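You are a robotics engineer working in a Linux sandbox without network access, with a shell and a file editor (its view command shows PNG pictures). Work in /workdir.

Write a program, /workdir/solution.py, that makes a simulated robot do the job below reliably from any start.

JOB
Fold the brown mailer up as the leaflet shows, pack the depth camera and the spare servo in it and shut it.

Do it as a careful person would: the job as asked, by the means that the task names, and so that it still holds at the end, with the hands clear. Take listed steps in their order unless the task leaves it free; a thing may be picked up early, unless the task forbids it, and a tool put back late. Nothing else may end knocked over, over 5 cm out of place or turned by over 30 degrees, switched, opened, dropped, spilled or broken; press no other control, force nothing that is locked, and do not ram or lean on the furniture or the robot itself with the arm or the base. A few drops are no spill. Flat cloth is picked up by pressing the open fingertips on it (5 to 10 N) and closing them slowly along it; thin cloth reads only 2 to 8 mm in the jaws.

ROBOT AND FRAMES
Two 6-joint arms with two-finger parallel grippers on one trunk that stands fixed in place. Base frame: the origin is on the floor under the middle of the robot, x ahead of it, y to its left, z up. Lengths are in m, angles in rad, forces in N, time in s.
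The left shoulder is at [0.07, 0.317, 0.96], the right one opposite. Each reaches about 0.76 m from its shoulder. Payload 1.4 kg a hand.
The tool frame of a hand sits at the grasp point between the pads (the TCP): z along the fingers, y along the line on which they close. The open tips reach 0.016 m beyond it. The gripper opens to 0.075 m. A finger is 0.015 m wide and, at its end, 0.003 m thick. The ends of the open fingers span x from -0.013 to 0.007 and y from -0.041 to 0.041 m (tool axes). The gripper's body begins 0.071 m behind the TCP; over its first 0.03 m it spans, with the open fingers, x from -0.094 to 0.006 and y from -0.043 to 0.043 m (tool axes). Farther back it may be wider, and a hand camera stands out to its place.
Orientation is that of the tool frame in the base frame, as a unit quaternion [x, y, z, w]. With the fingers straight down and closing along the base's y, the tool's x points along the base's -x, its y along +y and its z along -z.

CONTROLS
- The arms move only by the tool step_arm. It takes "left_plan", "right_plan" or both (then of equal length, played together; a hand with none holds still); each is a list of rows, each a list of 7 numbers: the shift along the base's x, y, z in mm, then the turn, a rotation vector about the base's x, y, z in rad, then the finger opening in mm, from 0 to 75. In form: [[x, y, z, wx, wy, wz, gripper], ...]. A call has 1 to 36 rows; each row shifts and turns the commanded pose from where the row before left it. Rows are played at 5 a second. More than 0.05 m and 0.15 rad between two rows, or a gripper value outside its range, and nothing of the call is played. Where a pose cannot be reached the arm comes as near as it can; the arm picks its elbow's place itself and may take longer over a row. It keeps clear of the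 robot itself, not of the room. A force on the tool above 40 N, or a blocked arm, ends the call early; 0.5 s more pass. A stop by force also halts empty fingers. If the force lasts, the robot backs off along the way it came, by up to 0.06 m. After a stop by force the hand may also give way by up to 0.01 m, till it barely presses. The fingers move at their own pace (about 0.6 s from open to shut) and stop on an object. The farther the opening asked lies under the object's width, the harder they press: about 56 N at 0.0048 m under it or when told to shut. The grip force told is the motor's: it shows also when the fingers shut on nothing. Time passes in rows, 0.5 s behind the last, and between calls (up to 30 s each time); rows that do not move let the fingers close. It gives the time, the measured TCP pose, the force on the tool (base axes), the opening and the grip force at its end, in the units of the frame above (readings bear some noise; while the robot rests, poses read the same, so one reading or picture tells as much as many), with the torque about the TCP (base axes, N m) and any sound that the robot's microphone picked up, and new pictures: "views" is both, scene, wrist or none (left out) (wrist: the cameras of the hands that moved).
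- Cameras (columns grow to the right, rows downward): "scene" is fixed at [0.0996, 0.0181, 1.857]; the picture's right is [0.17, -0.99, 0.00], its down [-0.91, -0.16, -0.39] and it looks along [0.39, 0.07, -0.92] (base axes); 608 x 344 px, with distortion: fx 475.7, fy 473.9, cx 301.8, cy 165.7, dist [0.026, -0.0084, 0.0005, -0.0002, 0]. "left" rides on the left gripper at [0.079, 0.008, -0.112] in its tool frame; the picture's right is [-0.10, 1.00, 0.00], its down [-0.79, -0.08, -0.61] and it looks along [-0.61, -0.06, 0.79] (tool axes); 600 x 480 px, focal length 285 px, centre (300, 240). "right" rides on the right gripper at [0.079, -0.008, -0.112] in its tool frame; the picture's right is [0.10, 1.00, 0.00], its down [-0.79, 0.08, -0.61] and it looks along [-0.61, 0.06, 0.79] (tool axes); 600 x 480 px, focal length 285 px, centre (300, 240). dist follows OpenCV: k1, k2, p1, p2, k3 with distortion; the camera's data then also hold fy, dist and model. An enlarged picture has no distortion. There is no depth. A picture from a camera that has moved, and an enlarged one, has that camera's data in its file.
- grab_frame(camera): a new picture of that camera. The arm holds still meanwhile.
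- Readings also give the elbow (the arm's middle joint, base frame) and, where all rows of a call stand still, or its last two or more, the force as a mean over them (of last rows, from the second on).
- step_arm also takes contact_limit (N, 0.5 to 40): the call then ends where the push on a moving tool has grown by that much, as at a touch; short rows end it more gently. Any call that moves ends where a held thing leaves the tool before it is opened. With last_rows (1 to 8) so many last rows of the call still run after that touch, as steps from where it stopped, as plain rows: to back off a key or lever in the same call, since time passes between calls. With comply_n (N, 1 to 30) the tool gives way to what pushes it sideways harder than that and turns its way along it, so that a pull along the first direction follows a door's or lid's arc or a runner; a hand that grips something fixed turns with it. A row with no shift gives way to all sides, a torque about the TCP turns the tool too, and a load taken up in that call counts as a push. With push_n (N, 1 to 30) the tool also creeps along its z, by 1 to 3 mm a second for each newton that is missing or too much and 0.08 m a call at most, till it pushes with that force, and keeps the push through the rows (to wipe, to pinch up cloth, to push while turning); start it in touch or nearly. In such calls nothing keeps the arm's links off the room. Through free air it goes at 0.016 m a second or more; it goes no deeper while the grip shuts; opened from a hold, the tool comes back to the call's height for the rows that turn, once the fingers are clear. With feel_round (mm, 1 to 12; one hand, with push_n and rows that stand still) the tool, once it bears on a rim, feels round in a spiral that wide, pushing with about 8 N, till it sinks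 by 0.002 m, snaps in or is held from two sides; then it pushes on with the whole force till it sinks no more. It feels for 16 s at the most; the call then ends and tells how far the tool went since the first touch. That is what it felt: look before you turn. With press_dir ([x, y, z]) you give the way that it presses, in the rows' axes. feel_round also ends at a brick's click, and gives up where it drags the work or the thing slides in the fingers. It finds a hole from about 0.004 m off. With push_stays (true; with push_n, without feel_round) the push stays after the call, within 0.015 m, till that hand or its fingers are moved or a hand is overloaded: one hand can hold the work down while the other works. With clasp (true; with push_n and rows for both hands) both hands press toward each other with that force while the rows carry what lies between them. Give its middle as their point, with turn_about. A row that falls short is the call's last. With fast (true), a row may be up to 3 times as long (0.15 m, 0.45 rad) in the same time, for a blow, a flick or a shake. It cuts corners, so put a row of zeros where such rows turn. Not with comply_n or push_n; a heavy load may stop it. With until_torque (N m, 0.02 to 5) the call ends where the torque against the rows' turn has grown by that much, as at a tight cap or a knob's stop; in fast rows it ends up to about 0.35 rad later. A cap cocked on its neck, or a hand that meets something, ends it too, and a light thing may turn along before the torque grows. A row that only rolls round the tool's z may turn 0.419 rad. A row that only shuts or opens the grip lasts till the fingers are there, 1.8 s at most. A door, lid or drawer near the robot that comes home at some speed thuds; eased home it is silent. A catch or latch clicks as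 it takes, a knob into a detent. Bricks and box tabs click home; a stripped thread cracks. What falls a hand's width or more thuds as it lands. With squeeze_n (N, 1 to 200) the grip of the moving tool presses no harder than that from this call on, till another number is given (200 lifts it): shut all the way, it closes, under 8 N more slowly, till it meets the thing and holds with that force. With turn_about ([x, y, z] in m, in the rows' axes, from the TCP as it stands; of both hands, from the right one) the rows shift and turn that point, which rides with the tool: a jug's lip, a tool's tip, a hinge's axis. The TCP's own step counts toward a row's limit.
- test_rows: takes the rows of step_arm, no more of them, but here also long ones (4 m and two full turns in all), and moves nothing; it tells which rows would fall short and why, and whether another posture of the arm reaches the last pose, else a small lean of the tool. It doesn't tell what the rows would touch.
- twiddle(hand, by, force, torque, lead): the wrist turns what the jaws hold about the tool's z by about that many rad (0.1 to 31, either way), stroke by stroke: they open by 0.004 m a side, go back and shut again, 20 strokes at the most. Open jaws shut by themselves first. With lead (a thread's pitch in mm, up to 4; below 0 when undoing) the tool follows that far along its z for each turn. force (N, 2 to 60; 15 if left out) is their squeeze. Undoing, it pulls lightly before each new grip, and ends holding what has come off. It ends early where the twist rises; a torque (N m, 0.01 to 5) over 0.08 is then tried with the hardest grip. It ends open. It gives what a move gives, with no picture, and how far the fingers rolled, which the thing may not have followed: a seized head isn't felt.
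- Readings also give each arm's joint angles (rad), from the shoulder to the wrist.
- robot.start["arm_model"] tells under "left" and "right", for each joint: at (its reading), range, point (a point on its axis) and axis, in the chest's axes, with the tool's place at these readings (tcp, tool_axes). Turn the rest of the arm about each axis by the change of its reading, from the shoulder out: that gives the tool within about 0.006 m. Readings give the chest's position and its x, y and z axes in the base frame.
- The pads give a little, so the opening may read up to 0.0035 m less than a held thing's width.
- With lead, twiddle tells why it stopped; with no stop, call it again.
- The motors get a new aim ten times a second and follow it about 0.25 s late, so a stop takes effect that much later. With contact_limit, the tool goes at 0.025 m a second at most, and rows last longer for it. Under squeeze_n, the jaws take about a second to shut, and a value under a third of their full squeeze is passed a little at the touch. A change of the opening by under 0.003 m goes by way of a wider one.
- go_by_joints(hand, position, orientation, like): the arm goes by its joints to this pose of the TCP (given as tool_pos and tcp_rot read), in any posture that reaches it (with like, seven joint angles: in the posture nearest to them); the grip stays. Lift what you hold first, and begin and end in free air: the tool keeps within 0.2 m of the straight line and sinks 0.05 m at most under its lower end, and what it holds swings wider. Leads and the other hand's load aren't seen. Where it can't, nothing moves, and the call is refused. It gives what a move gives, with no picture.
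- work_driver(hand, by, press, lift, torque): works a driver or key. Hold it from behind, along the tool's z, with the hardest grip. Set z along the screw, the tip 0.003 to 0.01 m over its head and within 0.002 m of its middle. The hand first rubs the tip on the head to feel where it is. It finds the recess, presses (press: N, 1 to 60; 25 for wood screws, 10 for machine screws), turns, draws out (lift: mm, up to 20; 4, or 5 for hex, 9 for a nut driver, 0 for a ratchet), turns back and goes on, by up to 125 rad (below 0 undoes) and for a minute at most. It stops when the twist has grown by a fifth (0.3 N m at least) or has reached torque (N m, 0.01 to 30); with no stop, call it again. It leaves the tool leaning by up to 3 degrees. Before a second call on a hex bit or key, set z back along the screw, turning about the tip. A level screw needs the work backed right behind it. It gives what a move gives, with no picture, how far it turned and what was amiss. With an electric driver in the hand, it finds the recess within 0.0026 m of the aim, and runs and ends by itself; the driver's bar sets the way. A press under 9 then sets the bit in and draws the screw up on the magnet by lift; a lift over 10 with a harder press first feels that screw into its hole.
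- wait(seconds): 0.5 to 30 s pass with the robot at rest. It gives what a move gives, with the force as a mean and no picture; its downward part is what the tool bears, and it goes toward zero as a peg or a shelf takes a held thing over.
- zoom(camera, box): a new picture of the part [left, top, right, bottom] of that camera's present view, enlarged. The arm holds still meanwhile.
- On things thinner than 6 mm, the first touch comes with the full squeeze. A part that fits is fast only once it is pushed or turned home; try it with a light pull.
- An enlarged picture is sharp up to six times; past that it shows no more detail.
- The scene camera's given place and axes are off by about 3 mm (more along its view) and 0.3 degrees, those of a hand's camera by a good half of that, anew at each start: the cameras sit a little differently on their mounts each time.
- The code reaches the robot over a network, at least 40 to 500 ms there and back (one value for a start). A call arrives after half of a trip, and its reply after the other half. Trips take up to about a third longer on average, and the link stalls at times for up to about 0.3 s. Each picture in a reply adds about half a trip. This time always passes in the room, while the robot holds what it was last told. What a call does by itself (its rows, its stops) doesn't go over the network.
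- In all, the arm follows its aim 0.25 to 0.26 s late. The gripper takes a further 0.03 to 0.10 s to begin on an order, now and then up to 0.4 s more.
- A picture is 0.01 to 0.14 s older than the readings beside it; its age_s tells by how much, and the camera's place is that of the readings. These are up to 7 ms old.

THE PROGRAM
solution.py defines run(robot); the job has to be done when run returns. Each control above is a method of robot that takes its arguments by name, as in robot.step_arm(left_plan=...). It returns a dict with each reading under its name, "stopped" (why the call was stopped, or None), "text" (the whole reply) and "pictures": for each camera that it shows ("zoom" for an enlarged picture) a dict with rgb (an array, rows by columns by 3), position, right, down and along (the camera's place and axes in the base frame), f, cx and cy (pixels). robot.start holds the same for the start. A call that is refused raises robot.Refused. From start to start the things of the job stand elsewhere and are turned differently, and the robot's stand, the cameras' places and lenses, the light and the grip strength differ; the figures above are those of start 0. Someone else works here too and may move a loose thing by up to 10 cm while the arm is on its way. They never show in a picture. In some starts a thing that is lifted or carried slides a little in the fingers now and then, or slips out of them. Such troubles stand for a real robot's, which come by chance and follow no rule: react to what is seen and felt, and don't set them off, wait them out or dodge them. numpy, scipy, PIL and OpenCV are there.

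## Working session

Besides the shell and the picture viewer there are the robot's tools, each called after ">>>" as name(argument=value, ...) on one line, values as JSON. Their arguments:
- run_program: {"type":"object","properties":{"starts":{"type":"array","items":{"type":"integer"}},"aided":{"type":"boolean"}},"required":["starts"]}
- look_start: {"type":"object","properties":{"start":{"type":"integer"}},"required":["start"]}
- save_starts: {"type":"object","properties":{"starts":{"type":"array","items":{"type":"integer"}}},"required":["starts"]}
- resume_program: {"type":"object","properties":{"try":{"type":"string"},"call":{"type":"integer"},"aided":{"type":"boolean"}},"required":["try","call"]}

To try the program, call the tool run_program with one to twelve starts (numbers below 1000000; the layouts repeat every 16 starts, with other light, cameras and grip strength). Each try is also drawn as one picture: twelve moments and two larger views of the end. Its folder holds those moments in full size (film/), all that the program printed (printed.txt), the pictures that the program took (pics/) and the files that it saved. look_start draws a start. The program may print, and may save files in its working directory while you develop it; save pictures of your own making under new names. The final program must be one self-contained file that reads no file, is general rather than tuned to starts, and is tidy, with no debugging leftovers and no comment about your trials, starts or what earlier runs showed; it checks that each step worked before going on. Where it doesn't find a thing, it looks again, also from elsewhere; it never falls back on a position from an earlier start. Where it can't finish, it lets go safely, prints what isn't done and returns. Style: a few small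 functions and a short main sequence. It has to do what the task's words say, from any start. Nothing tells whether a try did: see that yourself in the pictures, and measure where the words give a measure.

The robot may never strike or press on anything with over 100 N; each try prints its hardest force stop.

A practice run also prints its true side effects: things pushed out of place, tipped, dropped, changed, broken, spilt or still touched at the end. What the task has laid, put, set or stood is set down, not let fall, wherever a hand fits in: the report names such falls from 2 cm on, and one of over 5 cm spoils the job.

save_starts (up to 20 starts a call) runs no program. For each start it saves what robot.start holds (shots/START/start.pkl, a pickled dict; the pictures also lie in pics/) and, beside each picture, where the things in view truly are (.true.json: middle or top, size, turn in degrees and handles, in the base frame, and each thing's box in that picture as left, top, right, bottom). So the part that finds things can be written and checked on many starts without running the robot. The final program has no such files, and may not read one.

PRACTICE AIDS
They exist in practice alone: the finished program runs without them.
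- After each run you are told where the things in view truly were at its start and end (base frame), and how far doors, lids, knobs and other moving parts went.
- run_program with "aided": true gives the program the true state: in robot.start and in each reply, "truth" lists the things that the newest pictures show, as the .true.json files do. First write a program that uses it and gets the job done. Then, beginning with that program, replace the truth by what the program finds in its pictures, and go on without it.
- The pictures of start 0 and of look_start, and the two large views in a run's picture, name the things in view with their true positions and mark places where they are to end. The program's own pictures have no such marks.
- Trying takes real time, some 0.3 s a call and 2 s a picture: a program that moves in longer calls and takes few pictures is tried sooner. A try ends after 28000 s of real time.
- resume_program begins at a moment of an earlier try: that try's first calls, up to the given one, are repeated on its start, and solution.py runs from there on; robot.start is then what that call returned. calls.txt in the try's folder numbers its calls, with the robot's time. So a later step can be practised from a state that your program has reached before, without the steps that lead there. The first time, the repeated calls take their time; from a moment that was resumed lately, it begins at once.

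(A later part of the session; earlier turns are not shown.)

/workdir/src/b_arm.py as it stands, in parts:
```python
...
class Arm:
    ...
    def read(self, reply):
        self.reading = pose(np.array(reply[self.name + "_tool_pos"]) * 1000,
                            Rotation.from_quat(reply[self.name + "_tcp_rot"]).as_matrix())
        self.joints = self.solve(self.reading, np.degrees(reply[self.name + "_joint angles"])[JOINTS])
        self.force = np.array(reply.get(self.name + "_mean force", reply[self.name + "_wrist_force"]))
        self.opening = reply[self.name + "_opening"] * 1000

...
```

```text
truly, parts that move: brown mailer right inner wall turns from 90 (shut) to 0 (open) degrees: -0 at the start, -0.1 to 109.4 on the way, 87.6 at the end; brown mailer right wall top turns from 90 (shut) to 0 (open) degrees: -0 at the start, -0.1 to 95.3 on the way, 91.7 at the end; brown mailer right back ear turns from 90 (shut) to 0 (open) degrees: 0 at the start, -10.5 to 158.9 on the way, 89.5 at the end; brown mailer right lid wing turns from 90 (shut) to 0 (open) degrees: 0 at the start, -0.4 to 166.9 on the way, 95.6 at the end; brown mailer right outer wall turns from 90 (shut) to 0 (open) degrees: -0 at the start, -0 to 91.5 on the way, 89.5 at the end; brown mailer lid turns from 90 (shut) to 0 (open) degrees: -0 at the start, -16.7 to 90.8 on the way, 90.8 at the end; brown mailer back wall turns from 90 (shut) to 0 (open) degrees: -0 at the start, -0.2 to 141.2 on the way, 91.3 at the end; brown mailer right front ear turns from 90 (shut) to 0 (open) degrees: -0 at the start, -25 to 168.8 on the way, 89.4 at the end
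The mailer is folded, packed and shut.

start 128: the program ran to its end; ended at 1376 s after 515 calls; force stops 0; side effects: none; picture: runs/072_start128/film.png
truly, at the start (base frame, m): brown mailer middle [0.511, 0.291, 0.741], turned -170.0 degrees; depth camera middle [0.492, -0.146, 0.749], turned -164.0 degrees; brown mailer inside top [0.512, 0.287, 0.743], turned -170.0 degrees; spare servo middle [0.487, 0.512, 0.75], turned 156.0 degrees; brown mailer right front ear middle [0.397, 0.353, 0.741], turned to -0.0 degrees (shut 90.0, open 0.0); brown mailer right inner wall middle [0.333, 0.26, 0.741], turned to -0.0 degrees (shut 90.0, open 0.0); brown mailer right wall top middle [0.365, 0.266, 0.741], turned to -0.0 degrees (shut 90.0, open 0.0); brown mailer right outer wall middle [0.399, 0.272, 0.741], turned to -0.0 degrees (shut 90.0, open 0.0)
truly, at the end (base frame, m): brown mailer right wall top middle [0.343, -0.036, 0.802], turned to 92.1 degrees (shut 90.0, open 0.0); brown mailer left wall top middle [0.474, 0.057, 0.802], turned to 92.1 degrees (shut 90.0, open 0.0); brown mailer left front ear middle [0.456, 0.082, 0.772], turned to 89.4 degrees (shut 90.0, open 0.0); brown mailer front wall middle [0.378, 0.054, 0.772], turned to 85.7 degrees (shut 90.0, open 0.0); brown mailer tuck flap middle [0.38, 0.051, 0.774], turned to 89.6 degrees (shut 90.0, open 0.0); brown mailer right lid wing middle [0.352, -0.03, 0.779], turned to 96.2 degrees (shut 90.0, open 0.0); brown mailer left lid wing middle [0.467, 0.051, 0.779], turned to 91.4 degrees (shut 90.0, open 0.0); brown mailer right outer wall middle [0.34, -0.038, 0.772], turned to 89.6 degrees (shut 90.0, open 0.0); brown mailer back wall middle [0.438,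 -0.031, 0.772], turned to 91.3 degrees (shut 90.0, open 0.0); brown mailer right inner wall middle [0.346, -0.034, 0.773], turned to 87.2 degrees (shut 90.0, open 0.0); brown mailer lid middle [0.409, 0.01, 0.802], turned to 89.8 degrees (shut 90.0, open 0.0); brown mailer left outer wall middle [0.477, 0.059, 0.772], turned to 89.6 degrees (shut 90.0, open 0.0); brown mailer left inner wall middle [0.471, 0.055, 0.773], turned to 87.2 degrees (shut 90.0, open 0.0)
truly, parts that move: brown mailer right front ear turns from 90 (shut) to 0 (open) degrees: -0 at the start, -27.9 to 168.7 on the way, 89.4 at the end; brown mailer right inner wall turns from 90 (shut) to 0 (open) degrees: -0 at the start, -0.1 to 110.6 on the way, 87.2 at the end; brown mailer right wall top turns from 90 (shut) to 0 (open) degrees: -0 at the start, -0.1 to 97.3 on the way, 92.1 at the end; brown mailer right outer wall turns from 90 (shut) to 0 (open) degrees: -0 at the start, -0.1 to 91.3 on the way, 89.6 at the end; brown mailer right back ear turns from 90 (shut) to 0 (open) degrees: 0 at the start, -14.5 to 158.6 on the way, 89.5 at the end; brown mailer front wall turns from 90 (shut) to 0 (open) degrees: 0 at the start, 0 to 147.1 on the way, 85.7 at the end; brown mailer right lid wing turns from 90 (shut) to 0 (open) degrees: 0 at the start, 0 to 163.2 on the way, 96.2 at the end; brown mailer back wall turns from 90 (shut) to 0 (open) degrees: -0 at the start, -0.1 to 143.1 on the way, 91.3 at the end
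The mailer is folded, packed and shut.

start 129: the program ran to its end; ended at 1319 s after 498 calls; force stops 0; side effects: none; picture: runs/072_start129/film.png
truly, at the start (base frame, m): brown mailer middle [0.402, 0.067, 0.741], turned 5.0 degrees; depth camera middle [0.382, -0.235, 0.749], turned -89.0 degrees; brown mailer inside top [0.401, 0.071, 0.743], turned 5.0 degrees; spare servo middle [0.397, 0.369, 0.75], turned 148.0 degrees; brown mailer left front ear middle [0.307, -0.022, 0.741], turned to -0.0 degrees (shut 90.0, open 0.0); brown mailer left wall top middle [0.254, 0.054, 0.741], turned to -0.0 degrees (shut 90.0, open 0.0); brown mailer left outer wall middle [0.288, 0.057, 0.741], turned to -0.0 degrees (shut 90.0, open 0.0); brown mailer left inner wall middle [0.222, 0.051, 0.741], turned to -0.0 degrees (shut 90.0, open 0.0); brown mailer front wall middle [0.409, -0.014, 0.741], turned to 0.0 degrees (shut 90.0, open 0.0); brown mailer left back ear middle [0.292, 0.138, 0.741], turned to 0.0 degrees (shut 90.0, open 0.0); brown mailer back wall middle [0.394, 0.149, 0.741], turned to -0.0 degrees (shut 90.0, open 0.0); brown mailer right front ear middle [0.511, -0.003, 0.741], turned to -0.0 degrees (shut 90.0, open 0.0); brown mailer tuck flap middle [0.38, 0.305, 0.741], turned to -0.0 degrees (shut 90.0, open 0.0); brown mailer right outer wall middle [0.515, 0.078, 0.741], turned to -0.0 degrees (shut 90.0, open 0.0); brown mailer left lid wing middle [0.293, 0.22, 0.741], turned to 0.0 degrees (shut 90.0, open 0.0); brown mailer right wall top middle [0.549, 0.081, 0.741], turned to -0.0 degrees (shut 90.0, open 0.0)
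truly, at the end (base frame, m): brown mailer right wall top middle [0.336, -0.031, 0.802], turned to 90.8 degrees (shut 90.0, open 0.0); brown mailer left wall top middle [0.466, 0.063, 0.802], turned to 90.9 degrees (shut 90.0, open 0.0); brown mailer left front ear middle [0.448, 0.088, 0.772], turned to 89.4 degrees (shut 90.0, open 0.0); brown mailer front wall middle [0.37, 0.06, 0.772], turned to 86.4 degrees (shut 90.0, open 0.0); brown mailer tuck flap middle [0.372, 0.056, 0.771], turned to 88.1 degrees (shut 90.0, open 0.0); brown mailer right lid wing middle [0.345, -0.026, 0.778], turned to 95.1 degrees (shut 90.0, open 0.0); brown mailer back wall middle [0.431, -0.025, 0.772], turned to 91.3 degrees (shut 90.0, open 0.0); brown mailer right outer wall middle [0.333, -0.033, 0.772], turned to 89.5 degrees (shut 90.0, open 0.0); brown mailer right inner wall middle [0.339, -0.029, 0.773], turned to 88.5 degrees (shut 90.0, open 0.0); brown mailer left lid wing middle [0.459, 0.057, 0.778], turned to 93.6 degrees (shut 90.0, open 0.0); brown mailer left outer wall middle [0.468, 0.065, 0.772], turned to 89.5 degrees (shut 90.0, open 0.0); brown mailer left inner wall middle [0.463, 0.061, 0.773], turned to 88.4 degrees (shut 90.0, open 0.0); brown mailer lid middle [0.401, 0.016, 0.8], turned to 91.4 degrees (shut 90.0, open 0.0); duct tape middle [0.765, -0.3, 0.764], turned -90.0 degrees; leaflet middle [0.764, 0.031, 0.873], turned -91.0 degrees
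truly, parts that move: brown mailer left front ear turns from 90 (shut) to 0 (open) degrees: -0 at the start, -21.1 to 168.6 on the way, 89.4 at the end; brown mailer left wall top turns from 90 (shut) to 0 (open) degrees: -0 at the start, -0.1 to 95.4 on the way, 90.9 at the end; brown mailer left outer wall turns from 90 (shut) to 0 (open) degrees: -0 at the start, -0 to 91.1 on the way, 89.5 at the end; brown mailer left inner wall turns from 90 (shut) to 0 (open) degrees: -0 at the start, -0.1 to 111.4 on the way, 88.4 at the end; brown mailer front wall turns from 90 (shut) to 0 (open) degrees: 0 at the start, 0 to 144.2 on the way, 86.4 at the end; brown mailer left back ear turns from 90 (shut) to 0 (open) degrees: 0 at the start, -18.6 to 161.2 on the way, 89.5 at the end; brown mailer back wall turns from 90 (shut) to 0 (open) degrees: -0 at the start, -0.1 to 144.6 on the way, 91.3 at the end; brown mailer right front ear turns from 90 (shut) to 0 (open) degrees: -0 at the start, -21.1 to 169.8 on the way, 89.4 at the end
The mailer is folded, packed and shut.

start 130: the program ran to its end; ended at 1456 s after 561 calls; force stops 0; side effects: none; picture: runs/072_start130/film.png
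truly, at the start (base frame, m): brown mailer middle [0.5, 0.041, 0.741], turned -155.0 degrees; depth camera middle [0.718, -0.337, 0.749], turned -6.0 degrees; brown mailer inside top [0.502, 0.038, 0.743], turned -155.0 degrees; spare servo middle [0.423, 0.268, 0.75], turned 74.0 degrees
truly, at the end (base frame, m): brown mailer middle [0.455, 0.011, 0.741], turned -144.0 degrees; brown mailer right wall top middle [0.39, -0.036, 0.803], turned to 89.3 degrees (shut 90.0, open 0.0); brown mailer left front ear middle [0.501, 0.084, 0.773], turned to 89.4 degrees (shut 90.0, open 0.0); brown mailer left wall top middle [0.52, 0.058, 0.803], turned to 89.5 degrees (shut 90.0, open 0.0); brown mailer right lid wing middle [0.398, -0.031, 0.78], turned to 94.1 degrees (shut 90.0, open 0.0); brown mailer front wall middle [0.423, 0.055, 0.771], turned to 83.8 degrees (shut 90.0, open 0.0); brown mailer tuck flap middle [0.426, 0.051, 0.774], turned to 89.8 degrees (shut 90.0, open 0.0); brown mailer right outer wall middle [0.387, -0.038, 0.772], turned to 89.5 degrees (shut 90.0, open 0.0); brown mailer right inner wall middle [0.393, -0.034, 0.773], turned to 90.0 degrees (shut 90.0, open 0.0); brown mailer left lid wing middle [0.512, 0.052, 0.78], turned to 94.0 degrees (shut 90.0, open 0.0); brown mailer back wall middle [0.485, -0.03, 0.772], turned to 91.3 degrees (shut 90.0, open 0.0); brown mailer lid middle [0.455, 0.011, 0.802], turned to 89.4 degrees (shut 90.0, open 0.0); brown mailer left inner wall middle [0.517, 0.056, 0.773], turned to 89.8 degrees (shut 90.0, open 0.0); brown mailer left outer wall middle [0.522, 0.06, 0.772], turned to 89.5 degrees (shut 90.0, open 0.0)
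truly, parts that move: brown mailer right front ear turns from 90 (shut) to 0 (open) degrees: -0 at the start, -24.1 to 163.1 on the way, 89.4 at the end; brown mailer right lid wing turns from 90 (shut) to 0 (open) degrees: 0 at the start, -0.6 to 161.1 on the way, 94.1 at the end; brown mailer front wall turns from 90 (shut) to 0 (open) degrees: 0 at the start, 0 to 145.2 on the way, 83.8 at the end; brown mailer right back ear turns from 90 (shut) to 0 (open) degrees: 0 at the start, -14.7 to 160.4 on the way, 89.5 at the end; brown mailer right inner wall turns from 90 (shut) to 0 (open) degrees: -0 at the start, -0 to 112.5 on the way, 90 at the end; brown mailer right wall top turns from 90 (shut) to 0 (open) degrees: -0 at the start, -0 to 94 on the way, 89.3 at the end; brown mailer left front ear turns from 90 (shut) to 0 (open) degrees: -0 at the start, -24.1 to 170.6 on the way, 89.4 at the end; brown mailer right outer wall turns from 90 (shut) to 0 (open) degrees: -0 at the start, -1.9 to 91.5 on the way, 89.5 at the end
The mailer is folded, packed and shut.

start 131: the program ran to its end; ended at 1248 s after 542 calls; force stops 0; side effects: none; picture: runs/072_start131/film.png
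truly, at the start (base frame, m): brown mailer middle [0.424, 0.081, 0.741], turned 9.0 degrees; depth camera middle [0.332, -0.115, 0.749], turned -71.0 degrees; brown mailer inside top [0.423, 0.085, 0.743], turned 9.0 degrees; spare servo middle [0.449, 0.442, 0.75], turned -131.0 degrees; brown mailer left front ear middle [0.336, -0.015, 0.741], turned to -0.0 degrees (shut 90.0, open 0.0); brown mailer left wall top middle [0.278, 0.057, 0.741], turned to -0.0 degrees (shut 90.0, open 0.0); brown mailer left inner wall middle [0.246, 0.052, 0.741], turned to -0.0 degrees (shut 90.0, open 0.0); brown mailer left lid wing middle [0.305, 0.226, 0.741], turned to 0.0 degrees (shut 90.0, open 0.0); brown mailer left outer wall middle [0.311, 0.063, 0.741], turned to -0.0 degrees (shut 90.0, open 0.0); brown mailer lid middle [0.398, 0.241, 0.741], turned to -0.0 degrees (shut 90.0, open 0.0); brown mailer left back ear middle [0.31, 0.144, 0.741], turned to 0.0 degrees (shut 90.0, open 0.0); brown mailer tuck flap middle [0.385, 0.317, 0.741], turned to -0.0 degrees (shut 90.0, open 0.0); brown mailer back wall middle [0.411, 0.162, 0.741], turned to -0.0 degrees (shut 90.0, open 0.0); brown mailer front wall middle [0.437, 0.0, 0.741], turned to 0.0 degrees (shut 90.0, open 0.0); brown mailer right lid wing middle [0.491, 0.257, 0.741], turned to 0.0 degrees (shut 90.0, open 0.0); brown mailer right back ear middle [0.512, 0.177, 0.741], turned to 0.0 degrees (shut 90.0, open 0.0)
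truly, at the end (base frame, m): brown mailer right wall top middle [0.354, -0.038, 0.803], turned to 86.7 degrees (shut 90.0, open 0.0); brown mailer left wall top middle [0.485, 0.055, 0.803], turned to 86.8 degrees (shut 90.0, open 0.0); brown mailer left front ear middle [0.467, 0.08, 0.772], turned to 89.4 degrees (shut 90.0, open 0.0); brown mailer right lid wing middle [0.362, -0.033, 0.78], turned to 92.5 degrees (shut 90.0, open 0.0); brown mailer back wall middle [0.449, -0.033, 0.772], turned to 91.3 degrees (shut 90.0, open 0.0); brown mailer tuck flap middle [0.391, 0.049, 0.775], turned to 90.5 degrees (shut 90.0, open 0.0); brown mailer right outer wall middle [0.351, -0.04, 0.772], turned to 89.5 degrees (shut 90.0, open 0.0); brown mailer front wall middle [0.389, 0.052, 0.772], turned to 87.1 degrees (shut 90.0, open 0.0); brown mailer right inner wall middle [0.357, -0.036, 0.773], turned to 92.7 degrees (shut 90.0, open 0.0); brown mailer left lid wing middle [0.476, 0.049, 0.78], turned to 96.6 degrees (shut 90.0, open 0.0); brown mailer lid middle [0.419, 0.009, 0.802], turned to 88.9 degrees (shut 90.0, open 0.0); brown mailer left outer wall middle [0.487, 0.057, 0.772], turned to 89.5 degrees (shut 90.0, open 0.0); brown mailer left inner wall middle [0.482, 0.053, 0.773], turned to 92.5 degrees (shut 90.0, open 0.0); leaflet middle [0.749, 0.13, 0.873], turned -90.0 degrees; duct tape middle [0.765, -0.25, 0.764], turned -90.0 degrees
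truly, parts that move: brown mailer left front ear turns from 90 (shut) to 0 (open) degrees: -0 at the start, -18.5 to 164.1 on the way, 89.4 at the end; brown mailer left wall top turns from 90 (shut) to 0 (open) degrees: -0 at the start, -0.1 to 92.8 on the way, 86.8 at the end; brown mailer left inner wall turns from 90 (shut) to 0 (open) degrees: -0 at the start, -0.1 to 111.9 on the way, 92.5 at the end; brown mailer left lid wing turns from 90 (shut) to 0 (open) degrees: 0 at the start, -0.2 to 165.6 on the way, 96.6 at the end; brown mailer left outer wall turns from 90 (shut) to 0 (open) degrees: -0 at the start, -0 to 91 on the way, 89.5 at the end; brown mailer lid turns from 90 (shut) to 0 (open) degrees: -0 at the start, -12.5 to 88.9 on the way, 88.9 at the end; brown mailer left back ear turns from 90 (shut) to 0 (open) degrees: 0 at the start, -5 to 159.1 on the way, 89.5 at the end; brown mailer tuck flap turns from 90 (shut) to 0 (open) degrees: -0 at the start, -0 to 113 on the way, 90.5 at the end
The mailer is folded, packed and shut.

start 132: the program ran to its end; ended at 1162 s after 503 calls; force stops 0; side effects: none; picture: runs/072_start132/film.png
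truly, at the start (base frame, m): brown mailer middle [0.427, -0.009, 0.741], turned -68.0 degrees; depth camera middle [0.41, -0.363, 0.749], turned -140.0 degrees; brown mailer inside top [0.43, -0.008, 0.743], turned -68.0 degrees; spare servo middle [0.497, 0.174, 0.75], turned 75.0 degrees; brown mailer left inner wall middle [0.359, 0.159, 0.741], turned to -0.0 degrees (shut 90.0, open 0.0); brown mailer left wall top middle [0.371, 0.128, 0.741], turned to -0.0 degrees (shut 90.0, open 0.0); brown mailer left outer wall middle [0.384, 0.097, 0.741], turned to -0.0 degrees (shut 90.0, open 0.0); brown mailer left back ear middle [0.463, 0.116, 0.741], turned to 0.0 degrees (shut 90.0, open 0.0)
truly, at the end (base frame, m): brown mailer right wall top middle [0.331, -0.036, 0.803], turned to 89.7 degrees (shut 90.0, open 0.0); brown mailer left wall top middle [0.464, 0.055, 0.803], turned to 89.7 degrees (shut 90.0, open 0.0); brown mailer left front ear middle [0.446, 0.08, 0.772], turned to 89.4 degrees (shut 90.0, open 0.0); brown mailer front wall middle [0.368, 0.054, 0.772], turned to 86.2 degrees (shut 90.0, open 0.0); brown mailer tuck flap middle [0.37, 0.05, 0.771], turned to 88.2 degrees (shut 90.0, open 0.0); brown mailer right lid wing middle [0.341, -0.031, 0.778], turned to 96.4 degrees (shut 90.0, open 0.0); brown mailer back wall middle [0.426, -0.032, 0.772], turned to 91.3 degrees (shut 90.0, open 0.0); brown mailer right outer wall middle [0.329, -0.037, 0.772], turned to 89.5 degrees (shut 90.0, open 0.0); brown mailer left lid wing middle [0.456, 0.048, 0.778], turned to 97.2 degrees (shut 90.0, open 0.0); brown mailer right inner wall middle [0.335, -0.033, 0.773], turned to 89.6 degrees (shut 90.0, open 0.0); brown mailer left outer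 wall middle [0.467, 0.057, 0.772], turned to 89.5 degrees (shut 90.0, open 0.0); brown mailer left inner wall middle [0.461, 0.053, 0.773], turned to 89.6 degrees (shut 90.0, open 0.0); brown mailer lid middle [0.398, 0.009, 0.8], turned to 91.3 degrees (shut 90.0, open 0.0)
truly, parts that move: brown mailer left inner wall turns from 90 (shut) to 0 (open) degrees: -0 at the start, -0.1 to 111.4 on the way, 89.6 at the end; brown mailer left wall top turns from 90 (shut) to 0 (open) degrees: -0 at the start, -0.1 to 95.6 on the way, 89.7 at the end; brown mailer left outer wall turns from 90 (shut) to 0 (open) degrees: -0 at the start, -0 to 90.6 on the way, 89.5 at the end; brown mailer left back ear turns from 90 (shut) to 0 (open) degrees: 0 at the start, -10.1 to 156.2 on the way, 89.5 at the end; brown mailer right front ear turns from 90 (shut) to 0 (open) degrees: -0 at the start, -26 to 169.2 on the way, 89.4 at the end; brown mailer right inner wall turns from 90 (shut) to 0 (open) degrees: -0 at the start, -0 to 112.8 on the way, 89.6 at the end; brown mailer left front ear turns from 90 (shut) to 0 (open) degrees: -0 at the start, -26 to 169.5 on the way, 89.4 at the end; brown mailer right wall top turns from 90 (shut) to 0 (open) degrees: -0 at the start, -0.1 to 94.8 on the way, 89.7 at the end
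The mailer is folded, packed and shut.

start 133: the program ran to its end; ended at 1204 s after 523 calls; force stops 0; side effects: none; picture: runs/072_start133/film.png
truly, at the start (base frame, m): brown mailer middle [0.327, 0.03, 0.741], turned -72.0 degrees; depth camera middle [0.385, -0.248, 0.749], turned 157.0 degrees; brown mailer inside top [0.33, 0.031, 0.743], turned -72.0 degrees; spare servo middle [0.373, 0.349, 0.75], turned 43.0 degrees; brown mailer left back ear middle [0.371, 0.153, 0.741], turned to 0.0 degrees (shut 90.0, open 0.0); brown mailer right front ear middle [0.283, -0.093, 0.741], turned to -0.0 degrees (shut 90.0, open 0.0); brown mailer right wall top middle [0.374, -0.11, 0.741], turned to -0.0 degrees (shut 90.0, open 0.0); brown mailer right outer wall middle [0.363, -0.078, 0.741], turned to -0.0 degrees (shut 90.0, open 0.0); brown mailer right inner wall middle [0.384, -0.141, 0.741], turned to -0.0 degrees (shut 90.0, open 0.0); brown mailer left wall top middle [0.28, 0.17, 0.741], turned to -0.0 degrees (shut 90.0, open 0.0); brown mailer left outer wall middle [0.291, 0.138, 0.741], turned to -0.0 degrees (shut 90.0, open 0.0); brown mailer left inner wall middle [0.269, 0.202, 0.741], turned to -0.0 degrees (shut 90.0, open 0.0); brown mailer left lid wing middle [0.451, 0.171, 0.741], turned to 0.0 degrees (shut 90.0, open 0.0); brown mailer back wall middle [0.405, 0.056, 0.741], turned to -0.0 degrees (shut 90.0, open 0.0); brown mailer front wall middle [0.249, 0.004, 0.741], turned to 0.0 degrees (shut 90.0, open 0.0); brown mailer right back ear middle [0.436, -0.042, 0.741], turned to 0.0 degrees (shut 90.0, open 0.0)
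truly, at the end (base frame, m): brown mailer right wall top middle [0.333, -0.035, 0.803], turned to 89.6 degrees (shut 90.0, open 0.0); brown mailer left wall top middle [0.463, 0.059, 0.803], turned to 90.0 degrees (shut 90.0, open 0.0); brown mailer left front ear middle [0.445, 0.083, 0.772], turned to 89.4 degrees (shut 90.0, open 0.0); brown mailer front wall middle [0.367, 0.055, 0.772], turned to 86.7 degrees (shut 90.0, open 0.0); brown mailer tuck flap middle [0.37, 0.052, 0.771], turned to 88.1 degrees (shut 90.0, open 0.0); brown mailer right lid wing middle [0.341, -0.031, 0.778], turned to 91.3 degrees (shut 90.0, open 0.0); brown mailer back wall middle [0.428, -0.029, 0.772], turned to 91.3 degrees (shut 90.0, open 0.0); brown mailer left lid wing middle [0.456, 0.052, 0.778], turned to 94.4 degrees (shut 90.0, open 0.0); brown mailer right outer wall middle [0.33, -0.037, 0.772], turned to 89.5 degrees (shut 90.0, open 0.0); brown mailer right inner wall middle [0.336, -0.033, 0.773], turned to 89.7 degrees (shut 90.0, open 0.0); brown mailer left outer wall middle [0.466, 0.061, 0.772], turned to 89.5 degrees (shut 90.0, open 0.0); brown mailer left inner wall middle [0.46, 0.056, 0.773], turned to 89.4 degrees (shut 90.0, open 0.0); brown mailer lid middle [0.398, 0.012, 0.8], turned to 91.4 degrees (shut 90.0, open 0.0); leaflet middle [0.702, 0.0, 0.873], turned -96.0 degrees; duct tape middle [0.715, -0.35, 0.764], turned -90.0 degrees
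truly, parts that move: brown mailer left back ear turns from 90 (shut) to 0 (open) degrees: 0 at the start, -12.2 to 160.4 on the way, 89.5 at the end; brown mailer right front ear turns from 90 (shut) to 0 (open) degrees: -0 at the start, -30.2 to 167 on the way, 89.4 at the end; brown mailer right wall top turns from 90 (shut) to 0 (open) degrees: -0 at the start, -0.2 to 96.5 on the way, 89.6 at the end; brown mailer right outer wall turns from 90 (shut) to 0 (open) degrees: -0 at the start, -0 to 91.2 on the way, 89.5 at the end; brown mailer right inner wall turns from 90 (shut) to 0 (open) degrees: -0 at the start, -0.1 to 111.9 on the way, 89.7 at the end; brown mailer left wall top turns from 90 (shut) to 0 (open) degrees: -0 at the start, -0.1 to 98.7 on the way, 90 at the end; brown mailer left outer wall turns from 90 (shut) to 0 (open) degrees: -0 at the start, -0 to 90.8 on the way, 89.5 at the end; brown mailer left inner wall turns from 90 (shut) to 0 (open) degrees: -0 at the start, -0 to 110 on the way, 89.4 at the end
The mailer is folded, packed and shut.
```

```bash
cd /workdir; ls runs/072_start122 runs/072_start122/film; ls runs/072_start122/pics | tail -50; cat tools/pp.py; tail -30 runs/072_start122/calls.txt | cut -c1-200
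```

```text
runs/072_start122:
calls.txt
film
film.png
pics
printed.txt
solution.py

runs/072_start122/film:
00_0s.png
01_48s.png
02_91s.png
03_119s.png
04_181s.png
05_269s.png
06_379s.png
07_521s.png
08_725s.png
09_858s.png
10_1008s.png
11_1142s.png
394_left.json
394_left.png
396_left.json
396_left.png
411_left.json
411_left.png
412_right.json
412_right.png
416_left.json
416_left.png
419_left.json
419_left.png
420_right.json
420_right.png
429_left.json
429_left.png
430_right.json
430_right.png
432_right.json
432_right.png
434_right.json
434_right.png
436_right.json
436_right.png
453_left.json
453_left.png
454_right.json
454_right.png
457_right.json
457_right.png
477_left.json
477_left.png
478_right.json
478_right.png
497_left.json
497_left.png
498_right.json
498_right.png
517_left.json
517_left.png
518_right.json
518_right.png
524_left.json
524_left.png
525_right.json
525_right.png
542_left.json
542_left.png
543_right.json
543_right.png
import sys
exec(open('/workdir/tools/lib.py').read())
# pp.py RUN START first last  (index of pictures, negative from the end)
d='/workdir/runs/%03d_start%d/'%(int(sys.argv[1]),int(sys.argv[2]))
F=sorted(glob.glob(d+'pics/*.png'));F=[f for f in F if not f.split('/')[-1].startswith('000')]
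C=[l.split()[0] for l in open(d+'calls.txt') if 'grab' in l]
print(len(F),len(C))
I=[]
for f,c in list(zip(F[::-1],C[::-1]))[::-1][int(sys.argv[3]):int(sys.argv[4]) or None]:
    im=cv2.imread(f)[:330,100:500,::-1].copy();cv2.putText(im,c+' '+f.split('_')[-1][:1],(4,16),0,.55,(255,255,0),2);I.append(im)
grid(I,4)
460 1065.0 s step_arm
461 1066.6 s step_arm
462 1069.3 s step_arm
463 1073.0 s step_arm
464 1073.1 s grab_frame
465 1073.3 s grab_frame
466 1080.0 s step_arm
467 1081.7 s step_arm
468 1087.1 s step_arm
469 1090.4 s step_arm
470 1093.9 s step_arm
471 1094.0 s grab_frame
472 1094.2 s grab_frame
473 1101.0 s step_arm
474 1103.8 s step_arm
475 1110.0 s step_arm
476 1113.1 s step_arm
477 1116.2 s step_arm
478 1118.3 s step_arm
479 1120.4 s step_arm
480 1121.8 s step_arm
481 1124.7 s step_arm
482 1126.7 s step_arm
483 1128.0 s step_arm
484 1129.2 s step_arm
485 1136.1 s step_arm
486 1139.2 s step_arm
487 1142.0 s step_arm
488 1142.1 s grab_frame
489 1142.3 s grab_frame
```

View /workdir/runs/072_start130/film.png

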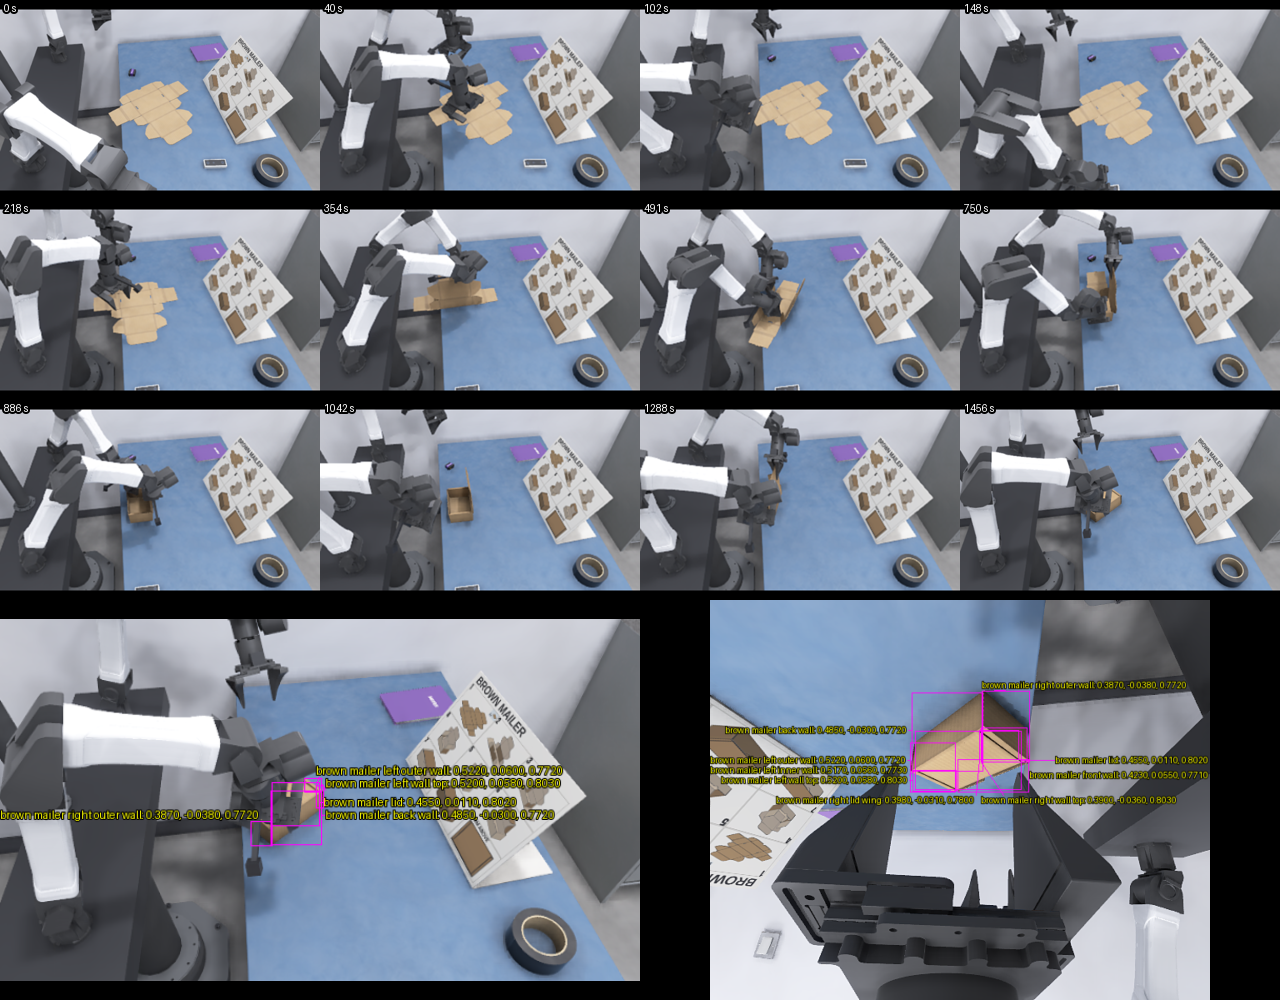

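```bash
cd /workdir && cat > tools/endpics.py <<'EOF'
import sys
exec(open('/workdir/tools/lib.py').read())
# endpics.py RUN : last look into the box (v/a.png) and last views (v/b.png)
A=[];B=[]
for d in sorted(glob.glob('/workdir/runs/%03d_start*/'%int(sys.argv[1]))):
    F=sorted(glob.glob(d+'pics/*.png'),key=lambda f:int(f.split('/')[-1].split('_')[0]))
    N=[int(f.split('/')[-1].split('_')[0]) for f in F]
    single=[f for f,n in zip(F,N) if n-1 not in N and n+1 not in N and 'right' in f]
    tag=d.split('start')[-1][:-1]
    def load(f,box):
        im=cv2.imread(f)[box[0]:box[1],box[2]:box[3],::-1].copy();cv2.putText(im,tag,(4,16),0,.55,(255,255,0),2);return im
    A.append(load(single[-1],(0,300,120,480)))
    B+= [load(F[-2],(60,280,180,420)),load(F[-1],(60,280,180,420))]
def tile(I,n,name):
    while len(I)%n: I.append(I[0]*0)
    cv2.imwrite(name,np.vstack([np.hstack(I[i:i+n]) for i in range(0,len(I),n)])[...,::-1])
tile(A,4,'/workdir/v/a.png');tile(B,6,'/workdir/v/b.png')
EOF
python3 tools/endpics.py 72
```

```text
(no output)
```

View /workdir/v/a.png

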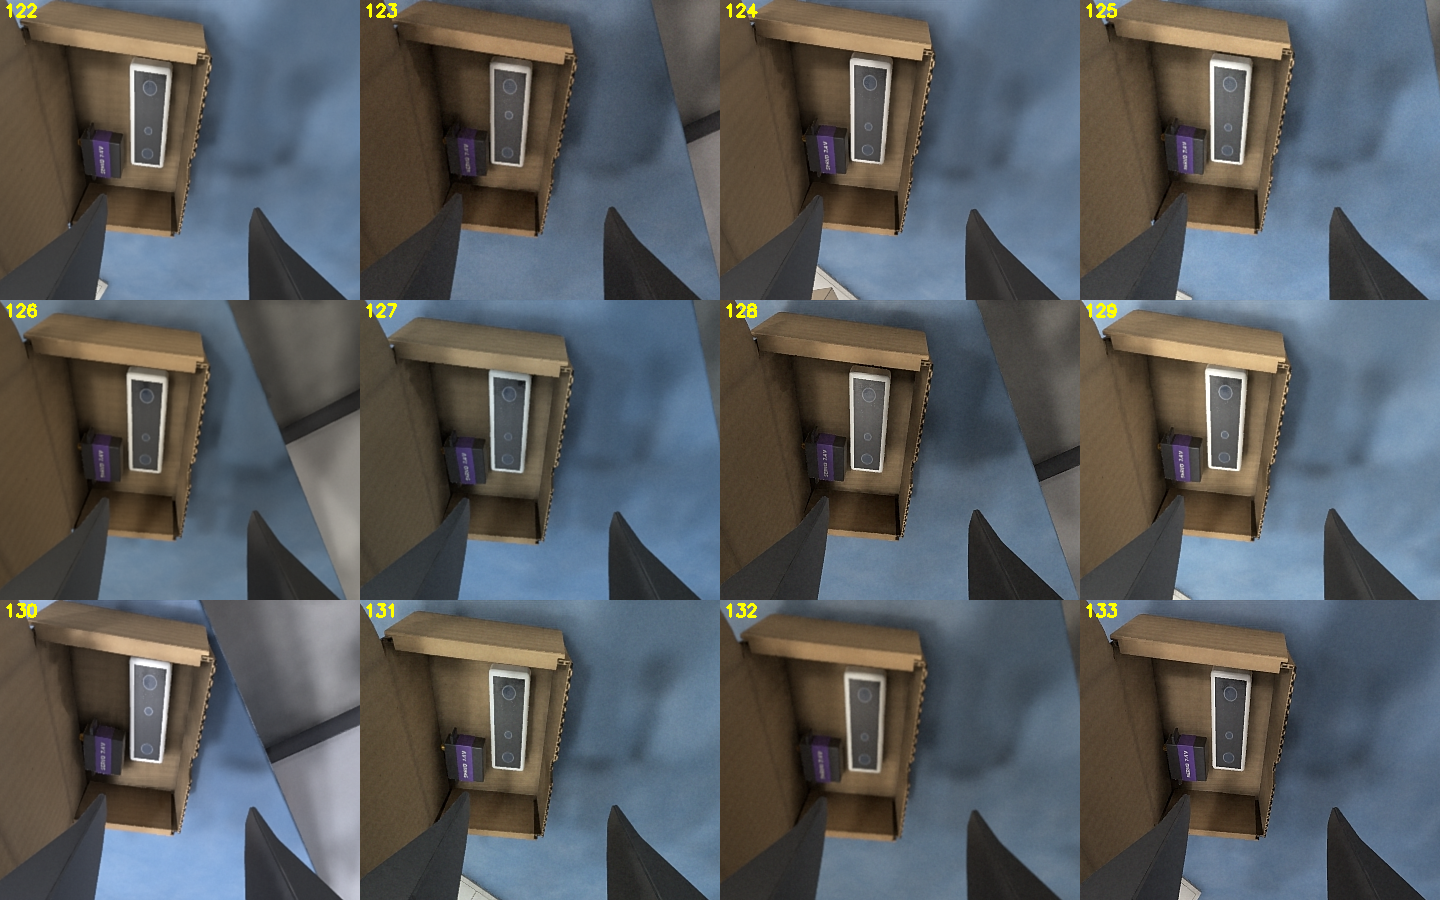

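View /workdir/v/b.png

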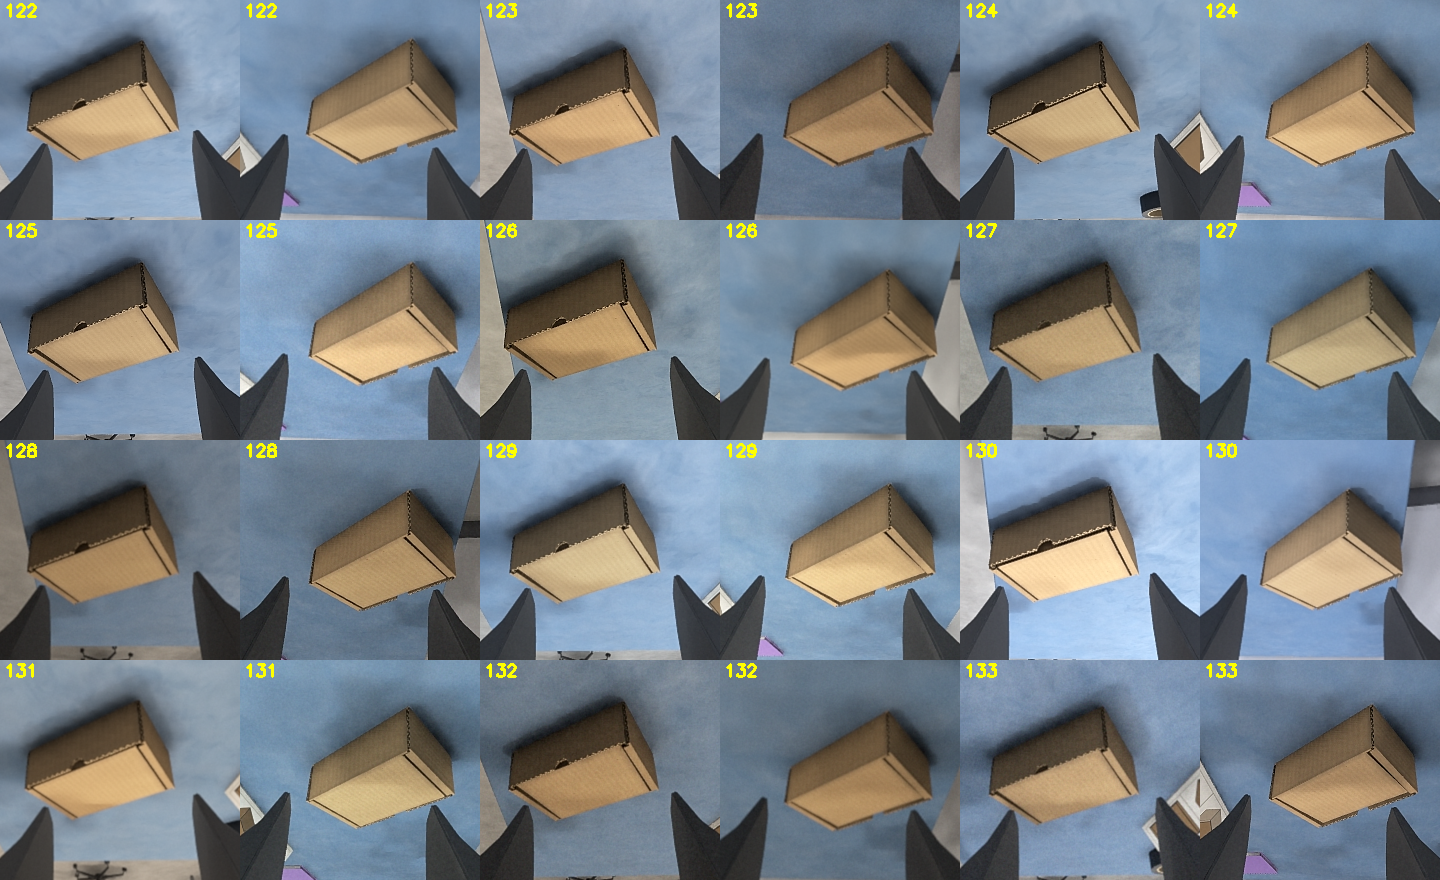

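```bash
cd /workdir; cmp solution.py old/final_B.py; cat tools/mv.sh; for s in 112 114 118; do echo "--- $s"; n=$(wc -l < runs/071_start$s/calls.txt); bash tools/mv.sh 71 $s $((n-50)) $((n+5)) | cut -c1-210; done
```

```text
#!/bin/bash
# mv.sh RUN START FROM TO
awk -v a=$3 -v b=$4 '$1+0>=a && $1+0<=b' /workdir/runs/$(printf %03d $1)_start$2/moves.txt | grep -v "left the tool" | cut -c1-${5:-130}
--- 112
490 let_go l(-26 48 144)g49.8 flap=10
491 let_go l(-78 50 188)F(3 -7 -1)g49.8
492 observe l(-176 -68 193)g72.6 r(170 75 198)
494  see (372 41 -107) e(1 3 1) mf0.00 Rw=92/94
495 _ l(-176 -68 193)g72.6
495 == 15 fold the lid's wings t=1098
496 take r(68 -57 100)g29.6
497 take r(32 -54 42)g29.6
498 take r(30 -56 42)g2.7 d(-1 2 2)
499 fold_flap r(31 -57 40)F(6 0 14)g2.7
500 take l(-70 32 221)g44.8 r(31 -57 40)F(4 -0 14)g2.7
501 take l(-21 39 187)g44.8 r(31 -57 40)F(4 -0 15)g2.7
502 take l(-21 40 186)g2.3 r(31 -57 40)F(4 -1 15)g2.7 flap=11
504 fold_flap l(-20 72 157)g2.3 r(31 -57 40)F(4 -1 14)g2.7 B=84 flap=106 lid=-17
505 fold_flap l(-21 17 175)g2.3 r(31 -57 40)F(3 -1 14)g2.7 tilt2 B=86 flap=63 lid=7
506 let_go l(-21 16 174)g25.1 r(31 -57 40)F(3 -1 14)g2.7 tilt2 lid=2
507 let_go l(-70 -15 189)g25.1 r(32 -57 40)F(3 -1 13)g2.7 tilt2 flap=62
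508 carry r(32 -56 47)g2.7 d(-7 41 -37) tilt3
509 carry r(32 -56 44)g2.7 d(1 2 -1) tilt1
510 let_go r(33 -56 43)g29.6
511 let_go r(131 -65 201)g29.6
512 observe l(-102 -159 195) r(113 152 198)
514  see (405 13 -143) e(1 4 1) mf0.01 flap=64/62
515 _ l(-102 -159 196)
515 == 16 fold the tuck flap t=1146
516 press_win l(-129 -33 145) r(143 6 156)
517 press_win l(-99 16 125) r(93 22 125)
518 press_win l(-49 20 120) r(44 24 126) Lw=126 Rw=130 lid=-0
519 press_win l(-128 -32 142) r(140 3 159) Lw=91 Rw=94
520 observe l(-105 -158 193) r(110 155 198)
522  see (404 12 -143) e(-1 3 1) mf0.00 lid=-1/-1 flap=63/62
523 shut_lid r(-3 91 90)g69.9
524 tuck_in l(-0 40 201)
525 tuck_in l(-4 -17 139) r(-2 53 91)F(-5 4 -2)g69.9 B=91 Lt=92 flap=102 lid=17
526 tuck_in l(-0 -38 105) r(-2 34 84)g69.9 flap=107 lid=35
527 tuck_in l(-0 -43 86) r(-4 29 81)g69.9 flap=113 lid=46
528 tuck_in l(-0 -48 73) r(-4 26 78)g69.9 flap=110 lid=56
529 tuck_in l(0 -52 59) r(-5 23 73)g69.9 flap=105 lid=65
530 tuck_in r(-4 22 71)g69.9 d(-2 0 1) flap=102 lid=70
531 tuck_in l(-1 -78 129)
532 shut_lid r(-4 21 63)g69.9 flap=94 lid=85
533 insist r(-3 22 61)g69.9 flap=91 lid=88
534 insist r(-3 22 60)g69.9
535 insist r(-1 24 58)g69.9 d(2 1 0) Li=88 flap=89 lid=90
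536 shut_lid r(40 38 126)g69.9
537 observe l(-106 -160 194) r(112 149 198)
539  see (406 13 -143) e(0 5 -0) mf0.01 lid=92/90 flap=92/89 B=91/91
540 _ l(-106 -159 194)
540 == 17 shut the lid t=1214
--- 114
492 let_go l(-25 59 146)g50.0 flap=9 lid=2
493 let_go l(-77 58 191)g50.0
494 observe l(-174 -67 196) r(172 77 199)
496  see (391 41 -107) e(7 1 0) mf0.00 Rw=96/95
497 _ l(-174 -67 195)
497 == 15 fold the lid's wings t=1267
498 take r(67 -53 99)g30.1
499 take r(30 -50 41)g30.1
500 take r(30 -49 42)g2.6
501 fold_flap r(31 -48 40)F(8 -4 12)g2.6
502 take l(-67 51 221)F(2 -7 -2)g45.1 tilt1
503 take l(-18 54 188)g45.1 tilt1
504 take l(-18 55 187)g2.0 tilt1
506 fold_flap l(-20 83 156)F(-3 -4 5)g2.0 B=84 Lt=92 Ri=87 Rt=92 flap=106 lid=-19
507 fold_flap l(-18 29 175)g2.0 tilt2 B=86 F=86 flap=63 lid=6
508 let_go l(-19 28 174)g25.0 tilt2 lid=1
509 let_go l(-69 -3 191)g25.0 tilt2
510 carry r(26 -48 48)g2.6 d(-30 58 -36) tilt2 Li=87
511 carry r(26 -48 45)g2.6 d(2 2 -1) tilt2
512 let_go r(26 -48 44)g29.6
513 let_go r(122 -56 200)g29.6 flap=61
514 observe l(-95 -157 195) r(131 156 201)
516  see (455 13 -143) e(8 0 1) mf0.00 flap=62/61
517 _ l(-95 -157 195)
517 == 16 fold the tuck flap t=1322
518 press_win l(-130 -29 144) r(142 13 154)
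519 press_win l(-99 22 122) r(89 27 125)
520 press_win l(-51 25 118)F(-5 4 -3) r(39 29 129) Lw=126 Rw=128 lid=-1
521 press_win l(-131 -29 141) r(137 9 159) d(-1 2 0) Lw=94 Rw=95
522 observe l(-95 -161 193) r(130 150 200)
524  see (455 11 -144) e(6 -1 0) mf0.00 lid=-0/-2 flap=62/61
525 shut_lid r(-6 97 92)g72.1
526 tuck_in l(-1 48 203)
527 tuck_in l(-7 -12 137) r(-8 57 93)g69.5 B=91 flap=103 lid=18
528 tuck_in l(-3 -32 104) r(-8 39 86)F(-5 6 -1)g69.5 flap=110 lid=34
529 tuck_in l(-3 -35 88) r(-8 35 83)F(-6 4 -2)g69.5 flap=114 lid=44
530 tuck_in l(-3 -39 73) r(-8 30 79)g69.5 lid=54
531 tuck_in l(-2 -46 59) r(-8 28 75)g69.5 flap=106 lid=64
532 tuck_in r(-9 27 73)g69.5 flap=104 lid=69
533 tuck_in l(-1 -73 128) flap=101
534 shut_lid r(-9 25 65)g69.5 flap=96 lid=82
535 insist r(-9 26 64)g69.5 flap=94 lid=84
536 insist r(-7 29 61)g69.5 flap=92 lid=87
537 insist r(-3 32 59)g69.5 flap=90 lid=90
538 shut_lid r(36 42 127)g69.5
539 observe l(-91 -165 194) r(131 147 197)g73.4
541  see (459 14 -144) e(8 0 -0) mf0.00 lid=89/90 flap=92/90 B=91/91
542 _ l(-91 -165 194)
542 == 17 shut the lid t=1399
--- 118
451 let_go l(-30 53 151)g49.8 flap=9
452 let_go l(-81 57 194)F(2 -8 -1)g49.8
453 observe l(-183 -69 200)g72.8 r(168 76 198)
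455  see (370 36 -107) e(2 2 0) mf0.01 Rw=98/98
456 _ l(-183 -69 199)g72.8
456 == 15 fold the lid's wings t=1166
457 take r(71 -60 100)g30.0
458 take r(33 -55 41)g30.0
459 take r(31 -57 41)g2.6 d(0 2 1)
460 fold_flap r(32 -57 39)F(6 -3 19)g2.6
461 take l(-72 41 228)F(1 -7 -2)g45.2 r(32 -57 39)F(6 -0 19)g2.6
462 take l(-23 44 193)g45.2 r(33 -57 39)F(6 -2 17)g2.6
463 take l(-22 47 193)g2.0 r(33 -57 39)F(5 -2 18)g2.6 flap=10 lid=2
465 fold_flap l(-24 75 156)g2.0 r(33 -57 40)F(4 -1 16)g2.6 B=84 Ri=88 Rt=92 flap=108 lid=-23
466 fold_flap l(-23 23 181)g2.0 r(33 -56 40)F(4 -1 16)g2.6 tilt3 B=86 F=88 flap=66 lid=1
467 let_go l(-22 22 180)g25.0 r(32 -56 40)F(4 -1 15)g2.6 tilt3 flap=64 lid=-4
468 let_go l(-72 -10 197)g25.0 r(32 -57 40)F(4 -1 16)g2.6 tilt3 flap=62
469 carry r(33 -55 45)g2.6 d(1 30 -37) tilt2
470 carry r(32 -55 43)g2.6 d(-1 2 -1) tilt1
471 let_go r(33 -55 42)g29.6
472 let_go r(131 -63 199)g29.6
473 observe l(-104 -160 200) r(108 157 196)
475  see (391 10 -144) e(-0 2 1) mf0.00 flap=64/62
476 _ l(-104 -160 200)
476 == 16 fold the tuck flap t=1219
477 press_win l(-125 -29 153) r(148 14 157)
478 press_win l(-96 20 132) r(98 31 126)
479 press_win l(-47 25 127) r(49 33 125) Lw=125 Rw=126 lid=-7
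480 press_win l(-126 -27 149) r(144 12 160) Lw=93 Rw=98
481 observe l(-103 -157 198) r(110 159 197)
483  see (393 9 -145) e(1 1 -0) mf0.00 lid=-8/-8 flap=64/62
484 shut_lid r(2 98 86)g70.4
485 tuck_in l(1 57 206)
486 tuck_in l(-4 -17 137) r(1 53 91)g70.4 B=91 flap=104 lid=16
487 tuck_in l(-2 -37 103) r(0 36 84)g70.4 flap=111 lid=33
488 tuck_in l(-0 -41 86) r(-2 30 81)g70.4 flap=114 lid=45
489 tuck_in l(-0 -47 72) r(-2 26 78)g70.4 flap=113 lid=54
490 tuck_in l(1 -48 59) r(-2 24 73)g70.4 flap=110 lid=64
491 tuck_in r(-2 24 72)g70.4 d(-2 0 0) lid=68
492 tuck_in l(-0 -77 135) flap=102
493 shut_lid r(-2 22 64)g70.4 F=86 flap=95 lid=83
494 insist r(-2 23 62)g70.6 flap=93 lid=86
495 insist r(0 25 60)g70.6 flap=91 lid=88
496 insist r(2 26 58)g70.6 Lt=91 flap=89 lid=91
497 shut_lid r(44 39 125)g70.4
498 observe l(-99 -162 199) r(111 154 196)
500  see (397 14 -144) e(2 4 1) mf0.00 lid=94/91 flap=92/89 B=91/91
501 _ l(-99 -162 200)
501 == 17 shut the lid t=1294
```

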